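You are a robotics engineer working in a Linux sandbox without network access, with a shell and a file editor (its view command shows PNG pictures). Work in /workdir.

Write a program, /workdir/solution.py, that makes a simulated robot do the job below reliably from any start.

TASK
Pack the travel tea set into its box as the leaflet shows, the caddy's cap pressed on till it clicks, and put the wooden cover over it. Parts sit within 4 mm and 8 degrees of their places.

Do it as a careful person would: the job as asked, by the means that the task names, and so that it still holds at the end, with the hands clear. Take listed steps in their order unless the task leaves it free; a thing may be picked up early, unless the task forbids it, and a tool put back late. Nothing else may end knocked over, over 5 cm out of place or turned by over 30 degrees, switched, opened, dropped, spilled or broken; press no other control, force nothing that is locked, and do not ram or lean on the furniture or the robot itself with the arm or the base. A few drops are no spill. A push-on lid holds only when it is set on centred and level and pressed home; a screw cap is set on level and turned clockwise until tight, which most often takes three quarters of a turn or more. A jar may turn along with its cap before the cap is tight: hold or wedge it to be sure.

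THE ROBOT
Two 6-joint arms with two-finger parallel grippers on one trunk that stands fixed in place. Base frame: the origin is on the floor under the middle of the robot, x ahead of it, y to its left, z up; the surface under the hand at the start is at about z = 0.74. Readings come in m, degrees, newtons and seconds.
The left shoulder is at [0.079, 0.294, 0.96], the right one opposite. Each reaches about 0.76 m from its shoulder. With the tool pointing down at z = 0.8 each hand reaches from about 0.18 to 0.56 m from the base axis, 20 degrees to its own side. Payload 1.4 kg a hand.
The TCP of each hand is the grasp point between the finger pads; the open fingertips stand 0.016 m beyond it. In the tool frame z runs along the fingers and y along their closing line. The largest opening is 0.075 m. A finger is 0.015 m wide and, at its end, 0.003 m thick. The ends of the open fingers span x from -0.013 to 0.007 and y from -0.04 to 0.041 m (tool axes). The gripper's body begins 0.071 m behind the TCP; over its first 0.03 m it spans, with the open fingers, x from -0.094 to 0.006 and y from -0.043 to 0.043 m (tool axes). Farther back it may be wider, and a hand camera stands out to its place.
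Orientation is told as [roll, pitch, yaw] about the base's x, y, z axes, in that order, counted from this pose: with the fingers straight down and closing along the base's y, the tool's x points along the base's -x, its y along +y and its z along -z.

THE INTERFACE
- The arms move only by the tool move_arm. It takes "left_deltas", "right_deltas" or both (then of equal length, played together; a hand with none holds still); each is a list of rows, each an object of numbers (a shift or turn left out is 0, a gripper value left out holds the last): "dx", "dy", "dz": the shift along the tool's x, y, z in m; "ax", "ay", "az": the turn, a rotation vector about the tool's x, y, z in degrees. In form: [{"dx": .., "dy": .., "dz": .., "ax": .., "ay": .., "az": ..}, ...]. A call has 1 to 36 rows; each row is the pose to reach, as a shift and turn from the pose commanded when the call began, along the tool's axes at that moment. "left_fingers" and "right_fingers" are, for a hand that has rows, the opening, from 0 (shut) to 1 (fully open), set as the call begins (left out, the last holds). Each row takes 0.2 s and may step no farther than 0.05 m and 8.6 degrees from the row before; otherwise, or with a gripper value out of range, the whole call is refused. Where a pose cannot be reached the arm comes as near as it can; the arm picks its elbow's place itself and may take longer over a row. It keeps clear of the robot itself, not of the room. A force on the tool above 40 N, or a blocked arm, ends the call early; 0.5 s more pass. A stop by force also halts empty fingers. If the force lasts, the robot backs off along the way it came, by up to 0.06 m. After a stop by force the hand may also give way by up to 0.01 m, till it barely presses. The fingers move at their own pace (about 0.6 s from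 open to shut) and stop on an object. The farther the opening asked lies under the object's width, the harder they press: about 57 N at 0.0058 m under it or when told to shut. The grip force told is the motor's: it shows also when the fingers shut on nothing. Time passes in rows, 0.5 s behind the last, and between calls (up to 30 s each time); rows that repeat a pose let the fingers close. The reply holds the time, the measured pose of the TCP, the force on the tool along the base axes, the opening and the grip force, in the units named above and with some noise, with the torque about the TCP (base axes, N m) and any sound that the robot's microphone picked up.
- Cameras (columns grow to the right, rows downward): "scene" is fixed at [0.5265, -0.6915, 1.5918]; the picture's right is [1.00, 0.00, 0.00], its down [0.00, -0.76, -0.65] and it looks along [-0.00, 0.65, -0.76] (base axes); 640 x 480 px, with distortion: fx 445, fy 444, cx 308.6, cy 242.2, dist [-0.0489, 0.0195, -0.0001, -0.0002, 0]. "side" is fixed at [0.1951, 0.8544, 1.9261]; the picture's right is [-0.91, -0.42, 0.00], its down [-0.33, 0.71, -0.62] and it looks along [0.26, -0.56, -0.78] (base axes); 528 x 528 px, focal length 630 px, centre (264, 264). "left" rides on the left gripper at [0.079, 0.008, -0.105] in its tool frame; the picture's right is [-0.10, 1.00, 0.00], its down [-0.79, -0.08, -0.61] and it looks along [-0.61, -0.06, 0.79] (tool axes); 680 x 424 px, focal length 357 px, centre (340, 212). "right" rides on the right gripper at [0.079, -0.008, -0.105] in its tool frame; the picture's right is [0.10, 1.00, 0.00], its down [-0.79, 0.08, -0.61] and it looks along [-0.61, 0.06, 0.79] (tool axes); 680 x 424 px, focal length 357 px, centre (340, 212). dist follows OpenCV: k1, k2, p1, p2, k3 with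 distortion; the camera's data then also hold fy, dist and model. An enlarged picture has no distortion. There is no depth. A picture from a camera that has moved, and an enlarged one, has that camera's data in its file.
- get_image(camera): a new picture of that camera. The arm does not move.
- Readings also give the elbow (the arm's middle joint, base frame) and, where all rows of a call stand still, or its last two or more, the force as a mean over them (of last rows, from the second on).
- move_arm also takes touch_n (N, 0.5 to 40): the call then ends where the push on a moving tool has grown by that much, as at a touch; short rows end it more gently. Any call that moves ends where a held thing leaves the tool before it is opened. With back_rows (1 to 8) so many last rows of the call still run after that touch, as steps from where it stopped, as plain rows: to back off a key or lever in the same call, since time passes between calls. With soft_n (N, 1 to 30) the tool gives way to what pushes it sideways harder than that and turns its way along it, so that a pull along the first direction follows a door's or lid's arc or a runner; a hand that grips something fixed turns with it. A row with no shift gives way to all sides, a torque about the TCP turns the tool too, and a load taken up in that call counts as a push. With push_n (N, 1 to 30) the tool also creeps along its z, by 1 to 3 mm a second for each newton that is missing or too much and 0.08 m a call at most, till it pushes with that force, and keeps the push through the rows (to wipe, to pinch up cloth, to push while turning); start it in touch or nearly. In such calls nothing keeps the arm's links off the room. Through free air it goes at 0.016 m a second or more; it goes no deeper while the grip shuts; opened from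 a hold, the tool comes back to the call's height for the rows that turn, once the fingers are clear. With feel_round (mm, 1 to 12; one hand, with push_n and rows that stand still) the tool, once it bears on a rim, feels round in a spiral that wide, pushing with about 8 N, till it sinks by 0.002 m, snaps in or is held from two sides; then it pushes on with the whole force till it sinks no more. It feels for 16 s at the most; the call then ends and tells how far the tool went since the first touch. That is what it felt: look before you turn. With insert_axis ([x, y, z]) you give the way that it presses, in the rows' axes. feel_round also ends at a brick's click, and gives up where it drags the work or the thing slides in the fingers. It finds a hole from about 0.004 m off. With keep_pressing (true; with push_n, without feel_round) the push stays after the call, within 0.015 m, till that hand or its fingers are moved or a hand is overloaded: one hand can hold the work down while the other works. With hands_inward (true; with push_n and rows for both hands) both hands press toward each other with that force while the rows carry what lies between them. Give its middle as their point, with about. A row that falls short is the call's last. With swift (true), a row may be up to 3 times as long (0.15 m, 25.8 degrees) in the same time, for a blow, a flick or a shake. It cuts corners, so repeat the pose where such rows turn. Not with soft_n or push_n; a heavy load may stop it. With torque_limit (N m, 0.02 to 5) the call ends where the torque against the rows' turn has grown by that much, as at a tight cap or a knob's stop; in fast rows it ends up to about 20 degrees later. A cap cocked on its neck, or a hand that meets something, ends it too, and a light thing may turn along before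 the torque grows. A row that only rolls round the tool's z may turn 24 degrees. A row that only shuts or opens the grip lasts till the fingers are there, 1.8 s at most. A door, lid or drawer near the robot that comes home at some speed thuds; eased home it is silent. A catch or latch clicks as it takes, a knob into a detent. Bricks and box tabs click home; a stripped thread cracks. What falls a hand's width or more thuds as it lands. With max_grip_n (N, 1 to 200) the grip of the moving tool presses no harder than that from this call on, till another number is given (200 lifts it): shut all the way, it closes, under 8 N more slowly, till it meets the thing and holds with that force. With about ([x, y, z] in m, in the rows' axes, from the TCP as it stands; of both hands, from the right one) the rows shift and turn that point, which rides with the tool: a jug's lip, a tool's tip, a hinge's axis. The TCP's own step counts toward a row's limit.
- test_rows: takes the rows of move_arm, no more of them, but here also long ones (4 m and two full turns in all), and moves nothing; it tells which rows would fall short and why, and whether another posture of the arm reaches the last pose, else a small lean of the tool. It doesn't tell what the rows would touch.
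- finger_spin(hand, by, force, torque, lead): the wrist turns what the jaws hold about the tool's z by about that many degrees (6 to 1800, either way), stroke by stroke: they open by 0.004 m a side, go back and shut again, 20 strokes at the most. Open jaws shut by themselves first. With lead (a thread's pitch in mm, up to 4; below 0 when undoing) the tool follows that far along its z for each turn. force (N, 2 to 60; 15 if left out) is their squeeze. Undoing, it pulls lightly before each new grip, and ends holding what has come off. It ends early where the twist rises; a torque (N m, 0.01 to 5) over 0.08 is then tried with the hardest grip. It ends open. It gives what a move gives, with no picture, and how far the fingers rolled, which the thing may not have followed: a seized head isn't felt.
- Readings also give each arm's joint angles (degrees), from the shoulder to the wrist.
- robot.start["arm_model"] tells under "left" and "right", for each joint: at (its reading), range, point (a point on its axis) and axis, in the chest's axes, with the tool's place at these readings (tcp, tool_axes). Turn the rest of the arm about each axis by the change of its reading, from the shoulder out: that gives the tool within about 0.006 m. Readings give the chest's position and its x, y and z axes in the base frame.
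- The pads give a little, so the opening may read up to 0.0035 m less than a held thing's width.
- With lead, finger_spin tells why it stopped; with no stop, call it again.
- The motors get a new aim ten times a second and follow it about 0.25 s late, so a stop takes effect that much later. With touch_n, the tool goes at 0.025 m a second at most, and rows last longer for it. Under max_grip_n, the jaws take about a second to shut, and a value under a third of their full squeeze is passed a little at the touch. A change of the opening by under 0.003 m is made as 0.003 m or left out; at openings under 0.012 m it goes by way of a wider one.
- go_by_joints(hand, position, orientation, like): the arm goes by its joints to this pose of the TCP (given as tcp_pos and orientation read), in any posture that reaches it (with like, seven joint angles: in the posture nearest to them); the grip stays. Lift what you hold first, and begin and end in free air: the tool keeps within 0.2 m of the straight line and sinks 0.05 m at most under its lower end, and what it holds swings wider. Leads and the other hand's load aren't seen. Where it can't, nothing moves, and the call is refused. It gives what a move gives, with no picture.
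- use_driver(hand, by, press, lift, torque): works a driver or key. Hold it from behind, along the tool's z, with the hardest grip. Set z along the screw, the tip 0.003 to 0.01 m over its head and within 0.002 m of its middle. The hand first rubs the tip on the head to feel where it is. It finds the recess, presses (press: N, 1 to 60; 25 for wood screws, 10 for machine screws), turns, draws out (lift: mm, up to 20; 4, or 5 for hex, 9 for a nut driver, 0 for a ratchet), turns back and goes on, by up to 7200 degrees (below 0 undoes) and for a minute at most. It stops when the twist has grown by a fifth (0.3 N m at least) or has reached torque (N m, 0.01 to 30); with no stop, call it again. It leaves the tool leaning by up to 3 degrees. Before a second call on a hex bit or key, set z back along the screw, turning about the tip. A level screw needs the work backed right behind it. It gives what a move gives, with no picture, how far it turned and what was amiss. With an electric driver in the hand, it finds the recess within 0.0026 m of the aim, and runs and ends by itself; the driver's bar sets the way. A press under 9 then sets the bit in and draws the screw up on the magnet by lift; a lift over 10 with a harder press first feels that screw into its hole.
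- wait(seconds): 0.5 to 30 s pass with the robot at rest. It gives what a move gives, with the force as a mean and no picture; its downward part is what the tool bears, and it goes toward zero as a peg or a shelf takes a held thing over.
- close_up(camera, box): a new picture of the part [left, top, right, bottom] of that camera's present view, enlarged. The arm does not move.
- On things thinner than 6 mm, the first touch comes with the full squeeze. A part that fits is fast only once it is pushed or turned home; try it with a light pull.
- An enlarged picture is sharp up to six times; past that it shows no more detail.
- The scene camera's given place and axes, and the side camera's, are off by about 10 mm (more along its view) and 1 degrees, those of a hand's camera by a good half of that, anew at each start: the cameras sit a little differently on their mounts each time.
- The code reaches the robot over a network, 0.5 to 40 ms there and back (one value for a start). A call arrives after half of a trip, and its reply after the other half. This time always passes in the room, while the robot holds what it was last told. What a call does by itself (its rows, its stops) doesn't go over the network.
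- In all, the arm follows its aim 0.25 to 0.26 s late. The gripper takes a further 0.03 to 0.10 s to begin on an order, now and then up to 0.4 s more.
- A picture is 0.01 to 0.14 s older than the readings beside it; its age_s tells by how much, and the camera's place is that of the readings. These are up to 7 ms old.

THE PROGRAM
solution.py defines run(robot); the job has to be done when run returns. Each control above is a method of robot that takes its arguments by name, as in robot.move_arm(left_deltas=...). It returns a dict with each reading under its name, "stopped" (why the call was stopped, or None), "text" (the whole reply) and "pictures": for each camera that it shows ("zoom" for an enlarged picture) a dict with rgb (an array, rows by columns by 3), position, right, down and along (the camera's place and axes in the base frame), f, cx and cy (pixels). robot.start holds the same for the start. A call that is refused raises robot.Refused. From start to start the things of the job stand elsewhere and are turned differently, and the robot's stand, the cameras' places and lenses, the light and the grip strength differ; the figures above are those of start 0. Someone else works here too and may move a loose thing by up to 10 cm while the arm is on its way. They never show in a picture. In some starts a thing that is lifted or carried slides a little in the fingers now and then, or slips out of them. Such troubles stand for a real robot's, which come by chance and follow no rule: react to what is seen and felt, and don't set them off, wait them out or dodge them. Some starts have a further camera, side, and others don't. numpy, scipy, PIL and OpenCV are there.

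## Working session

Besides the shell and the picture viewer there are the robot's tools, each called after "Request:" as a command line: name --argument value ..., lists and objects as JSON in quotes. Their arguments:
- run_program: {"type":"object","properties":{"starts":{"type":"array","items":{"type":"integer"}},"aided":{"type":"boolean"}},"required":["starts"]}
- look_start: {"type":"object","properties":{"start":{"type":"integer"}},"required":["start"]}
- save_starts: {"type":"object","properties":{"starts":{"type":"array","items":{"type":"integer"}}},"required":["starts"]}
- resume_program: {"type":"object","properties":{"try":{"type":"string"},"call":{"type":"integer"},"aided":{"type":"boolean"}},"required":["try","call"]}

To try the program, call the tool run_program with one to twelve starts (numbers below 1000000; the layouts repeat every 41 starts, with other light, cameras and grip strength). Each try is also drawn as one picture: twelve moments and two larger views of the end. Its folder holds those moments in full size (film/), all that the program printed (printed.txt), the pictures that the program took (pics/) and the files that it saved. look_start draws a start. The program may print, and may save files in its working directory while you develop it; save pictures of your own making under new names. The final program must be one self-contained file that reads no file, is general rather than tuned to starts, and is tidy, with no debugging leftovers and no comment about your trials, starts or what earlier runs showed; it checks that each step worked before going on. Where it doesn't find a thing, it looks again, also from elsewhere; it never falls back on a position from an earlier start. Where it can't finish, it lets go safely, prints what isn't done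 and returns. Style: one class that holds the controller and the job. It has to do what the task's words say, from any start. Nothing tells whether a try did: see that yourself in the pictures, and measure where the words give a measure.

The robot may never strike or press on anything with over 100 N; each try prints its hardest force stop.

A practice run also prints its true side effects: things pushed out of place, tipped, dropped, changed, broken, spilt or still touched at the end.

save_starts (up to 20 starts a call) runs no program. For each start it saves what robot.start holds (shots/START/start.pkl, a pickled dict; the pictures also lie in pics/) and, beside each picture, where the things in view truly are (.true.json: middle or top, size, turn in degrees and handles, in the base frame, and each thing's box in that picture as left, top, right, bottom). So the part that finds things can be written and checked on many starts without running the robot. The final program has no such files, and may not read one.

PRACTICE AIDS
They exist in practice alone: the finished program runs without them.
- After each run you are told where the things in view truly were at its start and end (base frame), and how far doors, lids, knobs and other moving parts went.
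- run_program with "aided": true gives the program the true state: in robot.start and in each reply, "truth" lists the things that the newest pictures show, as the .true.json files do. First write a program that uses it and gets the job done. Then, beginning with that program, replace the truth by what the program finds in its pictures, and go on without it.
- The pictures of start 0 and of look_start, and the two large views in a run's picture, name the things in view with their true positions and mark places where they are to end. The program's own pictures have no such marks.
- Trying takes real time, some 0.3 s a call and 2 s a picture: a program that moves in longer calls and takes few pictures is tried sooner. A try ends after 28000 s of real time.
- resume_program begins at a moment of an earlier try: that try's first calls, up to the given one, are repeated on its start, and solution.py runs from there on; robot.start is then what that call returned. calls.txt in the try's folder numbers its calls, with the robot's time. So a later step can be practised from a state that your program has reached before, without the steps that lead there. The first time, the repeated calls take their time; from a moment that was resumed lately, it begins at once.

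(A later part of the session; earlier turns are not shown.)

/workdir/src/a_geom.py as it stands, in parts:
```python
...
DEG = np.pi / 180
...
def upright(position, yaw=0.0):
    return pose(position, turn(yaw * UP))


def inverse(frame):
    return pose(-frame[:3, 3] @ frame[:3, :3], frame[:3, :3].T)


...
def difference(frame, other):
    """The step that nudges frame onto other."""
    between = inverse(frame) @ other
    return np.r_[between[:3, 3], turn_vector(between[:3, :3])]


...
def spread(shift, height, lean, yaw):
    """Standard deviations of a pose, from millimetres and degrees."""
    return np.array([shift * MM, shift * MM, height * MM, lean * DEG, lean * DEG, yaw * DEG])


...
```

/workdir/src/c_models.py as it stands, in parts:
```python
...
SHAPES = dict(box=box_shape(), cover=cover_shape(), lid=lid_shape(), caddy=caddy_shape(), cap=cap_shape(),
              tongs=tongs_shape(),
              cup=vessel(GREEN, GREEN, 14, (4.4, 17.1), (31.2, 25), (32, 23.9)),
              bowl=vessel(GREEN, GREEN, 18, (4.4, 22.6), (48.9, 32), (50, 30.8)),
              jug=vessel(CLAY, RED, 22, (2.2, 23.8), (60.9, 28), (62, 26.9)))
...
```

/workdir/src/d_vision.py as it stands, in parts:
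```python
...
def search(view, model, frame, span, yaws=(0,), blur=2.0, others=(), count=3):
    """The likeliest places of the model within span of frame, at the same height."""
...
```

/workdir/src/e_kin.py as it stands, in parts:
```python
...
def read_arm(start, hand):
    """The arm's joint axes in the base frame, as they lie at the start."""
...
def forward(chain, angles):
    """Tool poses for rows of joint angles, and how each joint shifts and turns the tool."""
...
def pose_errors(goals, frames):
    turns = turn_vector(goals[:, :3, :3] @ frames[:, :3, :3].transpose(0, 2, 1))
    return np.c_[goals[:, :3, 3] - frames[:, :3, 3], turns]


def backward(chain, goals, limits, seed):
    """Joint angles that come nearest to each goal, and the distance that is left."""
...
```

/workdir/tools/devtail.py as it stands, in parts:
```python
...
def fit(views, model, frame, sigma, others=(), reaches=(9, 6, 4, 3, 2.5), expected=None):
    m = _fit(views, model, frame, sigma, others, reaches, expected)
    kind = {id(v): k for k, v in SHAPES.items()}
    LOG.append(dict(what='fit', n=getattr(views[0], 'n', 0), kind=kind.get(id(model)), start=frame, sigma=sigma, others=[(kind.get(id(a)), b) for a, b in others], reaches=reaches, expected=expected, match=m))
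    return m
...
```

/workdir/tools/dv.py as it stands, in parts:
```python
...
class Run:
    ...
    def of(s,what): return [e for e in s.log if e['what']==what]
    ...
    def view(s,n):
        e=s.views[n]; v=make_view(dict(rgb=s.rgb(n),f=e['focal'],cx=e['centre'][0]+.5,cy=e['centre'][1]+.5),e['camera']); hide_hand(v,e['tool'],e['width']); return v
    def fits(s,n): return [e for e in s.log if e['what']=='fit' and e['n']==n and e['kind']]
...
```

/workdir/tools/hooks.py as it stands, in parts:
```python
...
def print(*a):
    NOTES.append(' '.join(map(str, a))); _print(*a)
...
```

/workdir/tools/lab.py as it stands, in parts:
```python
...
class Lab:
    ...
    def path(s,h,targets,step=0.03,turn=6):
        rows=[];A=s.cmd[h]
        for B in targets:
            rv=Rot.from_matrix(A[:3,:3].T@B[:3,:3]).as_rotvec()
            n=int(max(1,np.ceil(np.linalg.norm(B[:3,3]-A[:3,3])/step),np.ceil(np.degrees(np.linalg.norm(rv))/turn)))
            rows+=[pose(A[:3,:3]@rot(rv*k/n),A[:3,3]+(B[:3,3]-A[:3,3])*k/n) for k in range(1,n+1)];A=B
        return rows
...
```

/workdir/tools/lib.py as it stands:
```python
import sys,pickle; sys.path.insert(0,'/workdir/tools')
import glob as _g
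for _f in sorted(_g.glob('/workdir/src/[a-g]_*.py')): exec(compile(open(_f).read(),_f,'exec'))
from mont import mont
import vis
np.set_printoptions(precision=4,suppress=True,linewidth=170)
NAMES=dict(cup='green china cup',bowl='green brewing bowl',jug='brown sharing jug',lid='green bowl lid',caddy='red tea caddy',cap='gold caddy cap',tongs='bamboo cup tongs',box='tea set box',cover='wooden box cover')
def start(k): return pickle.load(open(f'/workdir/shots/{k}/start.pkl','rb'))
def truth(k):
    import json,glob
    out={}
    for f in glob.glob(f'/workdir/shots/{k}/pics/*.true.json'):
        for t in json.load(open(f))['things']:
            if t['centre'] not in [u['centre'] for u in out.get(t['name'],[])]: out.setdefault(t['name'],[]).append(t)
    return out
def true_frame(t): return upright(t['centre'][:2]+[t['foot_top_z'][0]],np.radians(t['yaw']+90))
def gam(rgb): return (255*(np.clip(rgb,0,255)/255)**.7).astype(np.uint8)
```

View /workdir/view/m.png

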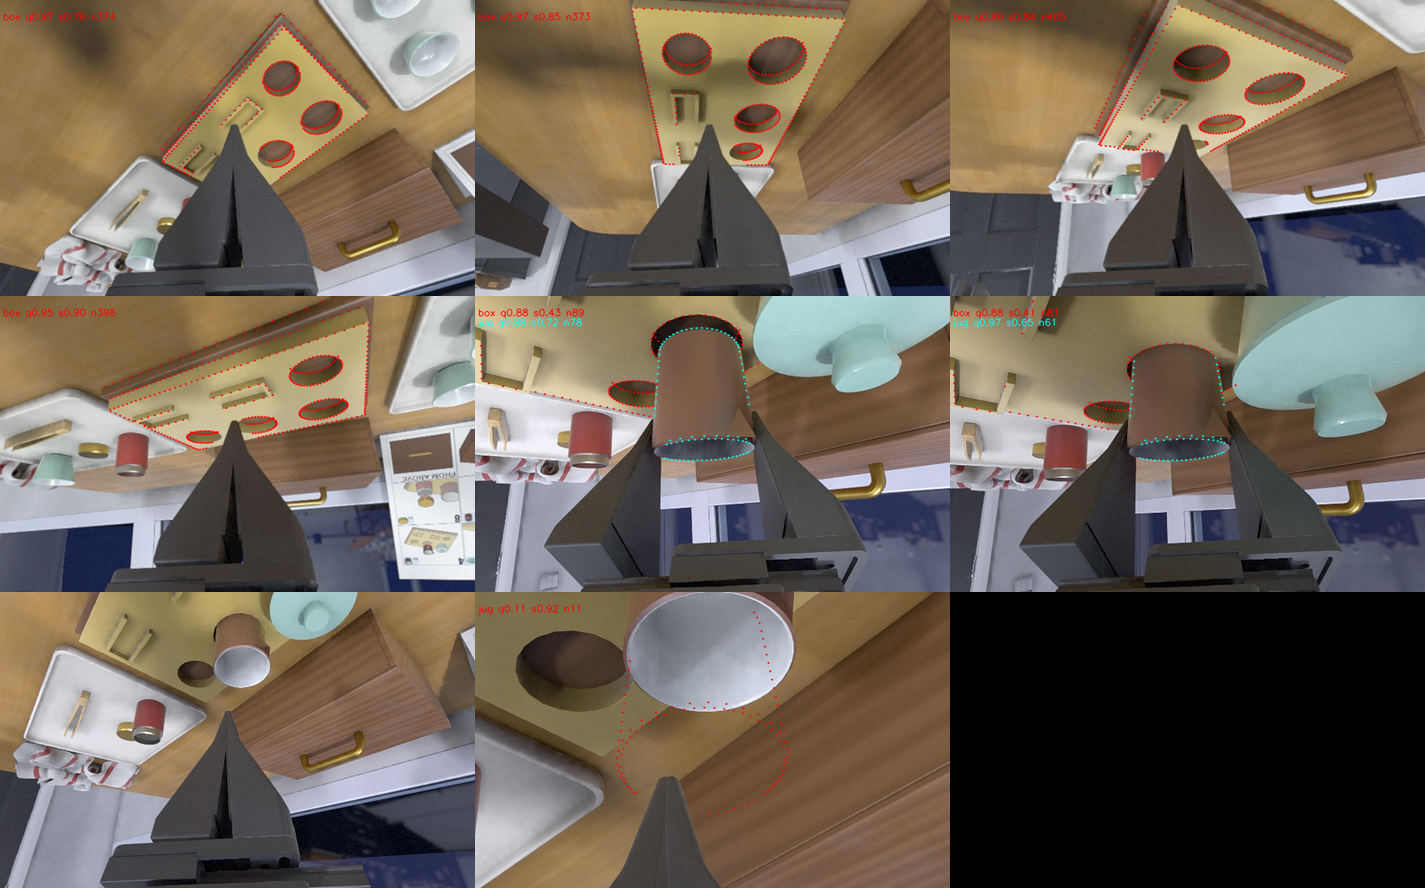

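```bash
cd /workdir/tools; cat > t17.py <<'E'
from dv import *
np.set_printoptions(precision=1,suppress=True,linewidth=220)
def joint_err(R,n,B,frame=None):
    e=R.views[n]; ch=read_arm(R.start,e['hand'])
    if frame is None: frame=max([f for f in R.fits(n) if f['kind']=='box'],key=lambda e:e['match']['quality']*e['match']['count'])['match']['frame']
    tool=B@inverse(frame)@e['tool']
    a,_=backward(ch,[tool],ch.limits+[-1,1],e['angles'])
    print(n,e['hand'],e['angles']/DEG,'true-read',(a[0]-e['angles'])/DEG,'lag',(e['command']-e['angles'])/DEG)
R=Run('029_start20'); B=upright((0.51,-0.02,0.74),4*DEG)
for n in R.views: joint_err(R,n,B)
R=Run('029_start17'); B=upright((0.46,-0.11,0.74),0)
print(R.arms['left'].errors[:6]/DEG)
for n in list(R.views)[:7]: joint_err(R,n,B)
v=R.view(108); e=R.views[108]; others=[(SHAPES[k],f) for k,f in e['things'] if k!='box']
ms=[fit([v],SHAPES['box'],p,spread(30,30,5,8),[],(24,18,14,10,7,5,4,3,2.5)) for p in search(v,SHAPES['box'],B,0.06,(0,),4.0,count=4)]
m=max(ms,key=support); print(m.quality); joint_err(R,108,B,m.frame)
print([(e['n'],e['path'][-1]/DEG,e['after']/DEG) for e in R.of('drive') if e['n']==107],[ (e['out']['left_force'],e['out']['left_ft_torque']) for e in R.of('call') if e['n']==107])
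for d in sorted(glob.glob('/workdir/runs/02[59]_*')):
    R=Run(os.path.basename(d)); s=os.path.basename(d)
    for h in('left','right'):
        ds=[e for e in R.of('drive') if e['hand']==h]; e=max(ds,key=lambda e:e['path'][-1][3])
        s+=f" | off {R.arms[h].errors[3]/DEG:4.1f} goal {e['path'][-1][3]/DEG:.1f} got {e['after'][3]/DEG:.1f} j6 {e['after'][5]/DEG:4.0f} n{e['n']}"
    print(s)
E
python t17.py
```

```text
4 left [40.1 31.2 70.6 66.4 89.9  0.9] true-read [ -1.4   7.9 -10.4  10.4   2.3  -2.3] lag [ 0.4  0.5  0.1 -0.2 -0.  -0.3]
6 left [ 24.4  31.9  82.   45.9  71.4 -49.6] true-read [-0.1  7.2 -9.8 10.5  2.3 -1.4] lag [-0.2  0.8 -0.4  0.5 -0.3 -0.3]
8 left [ 28.6  15.4 119.9   5.4  75.  -20. ] true-read [-1.   6.6 -6.8  8.5  1.8 -2.1] lag [ 0.1 -0.9  0.8 -0.9  0.1  0.4]
10 left [ 48.4  16.8 117.4   7.9 105.1  28. ] true-read [-2.5  6.1 -6.1  7.6  0.8 -3.4] lag [ 0.3  0.5 -0.5  0.5  0.2  0.4]
14 left [37.1 23.2 80.  56.3 87.7  1.7] true-read [ -0.9   7.4 -11.9   9.3   2.1  -2.2] lag [-0.1 -0.9  1.1 -0.5 -0.2 -0.3]
16 left [ 24.3  32.5  84.8  46.7  71.4 -49.4] true-read [-0.1  7.  -9.6 10.4  2.4 -1.4] lag [-0.4  0.5 -0.1 -0.  -0.6 -0.4]
18 left [36.4 29.  75.8 58.9 87.8  1.4] true-read [-1.2  7.7 -9.9 10.2  2.1 -2.2] lag [ 0.3  0.4 -0.3  0.2  0.1  0.4]
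20 left [ 24.5  32.   82.   46.2  71.4 -49.5] true-read [-0.1  7.2 -9.8 10.4  2.4 -1.4] lag [-0.3  0.7 -0.3  0.3 -0.5 -0.5]
22 left [ 28.5  15.1 120.5   4.8  74.9 -19.7] true-read [-1.   6.6 -6.8  8.4  1.7 -2.1] lag [ 0.3 -0.8  0.2 -0.1  0.2  0.4]
24 left [ 48.7  16.7 117.3   8.4 105.3  27.9] true-read [-2.5  6.  -6.   7.6  0.8 -3.5] lag [ 0.2  0.6 -0.7  0.5  0.1  0.6]
[ 1.5  0.5 -0.7 -3.4 -0.2  1.5]
4 left [40.5 31.5 70.5 66.3 90.2  1.1] true-read [ 1.2 -3.3  4.7 -5.1  0.1  3.1] lag [ 0.2  0.3 -0.1 -0.1 -0.3 -0.3]
6 left [ 35.4  45.6  61.5  62.8  76.  -47.7] true-read [ 1.1 -3.9  6.6 -6.5  0.2  2.9] lag [-0.3  0.9 -0.7  0.4 -0.3 -0.8]
8 left [ 38.9  25.8 106.9  18.5  78.8 -18.9] true-read [ 1.2 -2.5  3.4 -4.5  0.6  3. ] lag [ 0.2 -0.8  0.4 -0.4  0.3  0.4]
10 left [ 55.   29.4 101.   23.1 106.5  23.8] true-read [ 1.6 -1.9  2.4 -3.5  0.4  3.4] lag [ 0.3  0.5 -0.4  0.2  0.5  0.4]
12 left [ 54.3  56.8  37.2  79.  102.5  46.7] true-read [ 1.6 -4.8  8.8 -7.3 -0.1  3.3] lag [-0.1  1.2 -1.2  0.5 -0.2  0.4]
14 left [46.7 40.  72.5 50.7 91.3 39.8] true-read [ 1.5 -2.8  4.4 -5.1  0.3  3.2] lag [-0.2 -1.   0.6 -0.5 -0.4 -0.1]
16 left [ 43.8  37.6  77.6  48.2  89.5 -42.5] true-read [ 1.5 -2.7  4.3 -5.2  0.4  3.2] lag [-0.1 -1.   0.5 -0.3 -0.  -0.4]
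0.275092936802974
108 left [43.2 65.6 21.8 76.8 90.4 -1. ] true-read [ -0.9  14.7 -27.8  10.9  -1.3   1.2] lag [ 0.3  0.5 -2.5  1.4  0.3  0.3]
[(107, array([43.3, 65.9, 19.1, 78.5, 90.5, -1. ]), array([43.1, 65.7, 21.6, 76.9, 90.4, -1.1]))] [([5.1, -3.7, -0.5], [0.03, 0.04, -0.02])]
025_start0 | off  2.7 goal 77.7 got 77.3 j6   44 n11 | off -1.2 goal 78.0 got 77.8 j6  -44 n26
025_start1 | off  3.3 goal 79.1 got 79.3 j6    4 n42 | off -1.0 goal 78.6 got 78.7 j6   -2 n32
025_start10 | off -0.3 goal 78.4 got 78.1 j6   32 n278 | off -2.1 goal 81.3 got 81.6 j6   -0 n32
025_start11 | off -1.5 goal 76.3 got 77.3 j6   -0 n94 | off -3.2 goal 77.3 got 76.9 j6  -39 n26
025_start12 | off  3.2 goal 77.3 got 76.6 j6   45 n11 | off  0.7 goal 76.1 got 75.8 j6    5 n34
025_start13 | off -1.6 goal 80.1 got 80.6 j6   -1 n309 | off -4.8 goal 80.4 got 80.2 j6  -42 n26
025_start14 | off -2.4 goal 77.9 got 77.9 j6    1 n109 | off  2.6 goal 78.7 got 78.8 j6  -37 n26
025_start2 | off -0.2 goal 80.4 got 80.5 j6    4 n265 | off -4.2 goal 79.0 got 78.5 j6  -45 n26
025_start5 | off  1.5 goal 78.2 got 78.4 j6   -1 n41 | off  2.0 goal 78.1 got 78.4 j6    2 n34
025_start6 | off  0.9 goal 79.0 got 78.9 j6    0 n42 | off  1.1 goal 82.0 got 81.7 j6  -38 n26
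025_start8 | off -0.8 goal 80.7 got 80.6 j6   -0 n139 | off -1.1 goal 77.4 got 77.2 j6   -1 n32
025_start9 | off  5.3 goal 81.1 got 79.3 j6   40 n11 | off -2.7 goal 80.0 got 79.8 j6  -42 n26
029_start11 | off -1.5 goal 74.3 got 73.4 j6  -48 n5 | off -3.3 goal 77.5 got 77.1 j6  -39 n26
029_start17 | off -3.4 goal 81.5 got 81.7 j6   -1 n87 | off -0.3 goal 81.1 got 81.0 j6  -26 n165
029_start18 | off -1.5 goal 81.6 got 82.1 j6   48 n400 | off  0.8 goal 81.0 got 81.2 j6  -44 n26
029_start19 | off -0.0 goal 81.5 got 81.0 j6   51 n11 | off  1.1 goal 80.1 got 80.1 j6    3 n34
029_start20 | off  6.5 goal 80.9 got 69.2 j6   45 n12 | off  0.0 goal 61.9 got 61.9 j6   -8 n28
029_start24 | off -0.2 goal 81.8 got 81.7 j6   44 n383 | off  0.7 goal 81.9 got 82.1 j6   52 n295
029_start27 | off  1.2 goal 79.1 got 79.4 j6   46 n11 | off -0.3 goal 81.1 got 80.6 j6  -43 n26
029_start31 | off  2.0 goal 78.8 got 78.8 j6   -2 n44 | off -0.5 goal 81.6 got 81.7 j6    2 n36
029_start32 | off -1.4 goal 80.1 got 80.1 j6    3 n114 | off -2.9 goal 81.6 got 81.4 j6    0 n36
029_start36 | off  0.3 goal 81.6 got 81.8 j6   -2 n92 | off  0.4 goal 79.7 got 80.0 j6    1 n36
029_start37 | off -0.3 goal 75.9 got 76.1 j6    2 n41 | off  0.2 goal 76.5 got 76.8 j6    3 n34
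029_start39 | off -1.8 goal 82.1 got 81.6 j6    0 n44 | off  1.0 goal 80.7 got 80.0 j6  -47 n26
```

```bash
cd /workdir; grep -h calibrated runs/029_*/notes.txt runs/025_*/notes.txt | cut -c1-120; cd tools; cat > t18.py <<'E'
from dv import *
np.set_printoptions(precision=1,suppress=True,linewidth=220)
def errs(R,B,ns):
  for n in ns:
    e=R.views[n]; ch=read_arm(R.start,e['hand']); fs=[f for f in R.fits(n) if f['kind']=='box']
    if not fs: continue
    frame=max(fs,key=lambda e:e['match']['quality']*e['match']['count'])['match']['frame']
    tool=B@inverse(frame)@e['tool']; told=forward(ch,e['angles'])[0][0]
    print(n,e['hand'],e['angles']/DEG,'world',pose_errors(tool[None],told[None])[0]/U,'tool',difference(told,tool)/U)
R=Run('029_start20'); errs(R,upright((0.51,-0.02,0.74),4*DEG),list(R.views)[:5])
R=Run('029_start17'); errs(R,upright((0.46,-0.11,0.74),0),list(R.views)[:14])
E
python t18.py
```

```text
[31] calibrated left 7 rms 1.3 right 7 rms 0.4 true-belief [-13.62  -6.24   0.  ] tilt 0 yaw -0.9
[31] calibrated left 7 rms 0.4 right 7 rms 0.5 true-belief [-6.56 13.13  0.  ] tilt 0 yaw 1.5
[31] calibrated left 7 rms 1.1 right 7 rms 0.7 true-belief [-0.16  4.4   0.  ] tilt 0 yaw 1.3
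[31] calibrated left 7 rms 1.1 right 7 rms 0.7 true-belief [5.21 4.44 0.  ] tilt 0 yaw 0.2
[31] calibrated left 7 rms 0.7 right 7 rms 0.4 true-belief [3.92 4.61 0.  ] tilt 0 yaw 0.6
[31] calibrated left 7 rms 0.7 right 7 rms 0.5 true-belief [ 3.56 -2.7   0.  ] tilt 0 yaw -0.9
[31] calibrated left 7 rms 1.0 right 7 rms 0.8 true-belief [  5.31 -10.07   0.  ] tilt 0 yaw -1.5
[31] calibrated left 7 rms 0.4 right 7 rms 0.8 true-belief [-8.81 -9.39  0.  ] tilt 0 yaw -1.0
[31] calibrated left 7 rms 0.9 right 7 rms 0.7 true-belief [ 1.43 -3.75  0.  ] tilt 0 yaw -0.9
[31] calibrated left 7 rms 1.2 right 7 rms 0.7 true-belief [2.95 1.46 0.  ] tilt 0 yaw 0.3
[31] calibrated left 7 rms 0.9 right 7 rms 1.1 true-belief [-2.26  3.58  0.  ] tilt 0 yaw 0.6
[31] calibrated left 7 rms 0.7 right 7 rms 0.7 true-belief [  2.38 -11.86   0.  ] tilt 0 yaw -1.8
[31] calibrated left 7 rms 0.9 right 7 rms 0.8 true-belief [  1.08 -12.96   0.  ] tilt 0 yaw -1.6
[31] calibrated left 7 rms 1.0 right 7 rms 0.5 true-belief [-8.9  -4.88  0.  ] tilt 0 yaw -0.7
[31] calibrated left 7 rms 1.4 right 7 rms 0.5 true-belief [-13.11  -6.32   0.  ] tilt 0 yaw -0.9
[31] calibrated left 7 rms 0.7 right 7 rms 0.7 true-belief [ 8.12 -6.02  0.  ] tilt 0 yaw -0.9
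[31] calibrated left 7 rms 0.6 right 7 rms 0.4 true-belief [-13.86 -10.47   0.  ] tilt 0 yaw -1.9
[31] calibrated left 7 rms 0.5 right 7 rms 0.9 true-belief [ 1.06 15.68  0.  ] tilt 0 yaw 1.7
[31] calibrated left 7 rms 1.1 right 7 rms 0.6 true-belief [-12.94 -18.11   0.  ] tilt 0 yaw -1.8
[31] calibrated left 7 rms 1.1 right 7 rms 1.0 true-belief [9.04 2.55 0.  ] tilt 0 yaw 0.3
[31] calibrated left 7 rms 0.5 right 7 rms 1.0 true-belief [ 3.34 -0.53  0.  ] tilt 0 yaw -0.0
[31] calibrated left 7 rms 1.1 right 7 rms 0.6 true-belief [-4.69  1.09  0.  ] tilt 0 yaw -0.1
[31] calibrated left 7 rms 0.8 right 7 rms 0.9 true-belief [  3.1  -22.09   0.  ] tilt 0 yaw -3.7
4 left [40.1 31.2 70.6 66.4 89.9  0.9] world [ 7.8 17.1 -8.6  7.   4.6 -0.6] tool [ 6.4 18.2  7.4 -2.4  8.   1.1]
6 left [ 24.4  31.9  82.   45.9  71.4 -49.6] world [  0.4   9.2 -14.3   5.5   5.7  -0.5] tool [14.5  1.6  8.8  4.3  6.6 -1.1]
8 left [ 28.6  15.4 119.9   5.4  75.  -20. ] world [  6.2  12.5 -24.2   6.    5.5   0.4] tool [21.1 11.7 14.1  0.6  8.1 -0.7]
10 left [ 48.4  16.8 117.4   7.9 105.1  28. ] world [ 13.2  19.9 -22.6   8.    3.9   0.2] tool [ 7.8 25.2 19.7 -5.5  6.1  3.5]
14 left [37.1 23.2 80.  56.3 87.7  1.7] world [15.9  6.2  1.4  5.   2.2 -0.6] tool [-9.3 14.3  1.2 -2.4  4.8  1.3]
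4 left [40.5 31.5 70.5 66.3 90.2  1.1] world [-4.9 -9.6  1.9 -2.9 -2.3  1.9] tool [ -2.6 -10.6  -1.4   0.3  -3.6  -2. ]
6 left [ 35.4  45.6  61.5  62.8  76.  -47.7] world [-5.6 -8.6  1.9 -2.1 -2.3  1.6] tool [-8.1 -6.4  0.8 -2.5 -2.4 -0.9]
8 left [ 38.9  25.8 106.9  18.5  78.8 -18.9] world [-5.3 -8.2  6.6 -2.7 -1.8  1.6] tool [-7.3 -8.6 -3.3 -1.  -3.2 -1.2]
10 left [ 55.   29.4 101.   23.1 106.5  23.8] world [ -8.3 -12.    6.   -4.   -1.2   1.5] tool [ -1.6 -14.1  -6.9   1.7  -2.8  -2.9]
12 left [ 54.3  56.8  37.2  79.  102.5  46.7] world [ -9.5 -13.3   0.6  -3.5  -1.8   1.6] tool [  7.4 -14.2  -3.3   2.8  -2.1  -2.5]
14 left [46.7 40.  72.5 50.7 91.3 39.8] world [ -7.4 -12.1   3.8  -3.   -1.9   1.6] tool [  5.1 -13.5  -2.8   2.4  -2.5  -1.8]
16 left [ 43.8  37.6  77.6  48.2  89.5 -42.5] world [ -7.6 -11.    2.5  -2.9  -2.    1.6] tool [-11.   -7.9  -1.6  -2.2  -2.7  -1.7]
19 right [ 25.6   9.1 100.8  58.5  89.8   1.2] world [ 0.9 -0.8 -0.  -1.2 -0.8 -0.8] tool [-0.4 -1.1  0.1  1.6 -0.2  0.5]
21 right [ 40.7  18.  104.2  46.  105.2  53.5] world [ 0.8 -0.7 -0.4 -1.  -1.  -0.7] tool [-0.7 -0.5  0.7  0.9 -1.2  0.4]
23 right [ 37.5   0.2 138.8  10.3 103.5  23.3] world [-0.1 -0.   0.2 -0.9 -0.8 -0.8] tool [-0.  -0.  -0.2  1.3 -0.7  0.1]
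25 right [ 12.2   0.3 138.7  11.8  71.1 -28.3] world [ 0.1 -0.5  0.2 -1.  -0.2 -0.9] tool [ 0.1 -0.4 -0.4  1.2  0.6  0.3]
27 right [ 23.6  33.   73.1  74.2  88.8 -41.7] world [ 1.4  0.1  0.2 -1.3 -1.  -0.6] tool [-0.7 -1.2 -0.2  1.5  0.8  0.6]
29 right [ 24.4   7.2 119.9  33.2  87.9 -41. ] world [ 0.7 -1.   0.5 -1.1 -0.7 -0.9] tool [ 0.5 -1.2 -0.5  1.3  0.9  0.4]
31 right [ 27.9   9.1 116.6  34.1  89.6  42.3] world [ 0.7 -1.  -1.  -1.1 -0.6 -0.9] tool [-0.6 -1.1  0.9  1.1 -1.   0.4]
```

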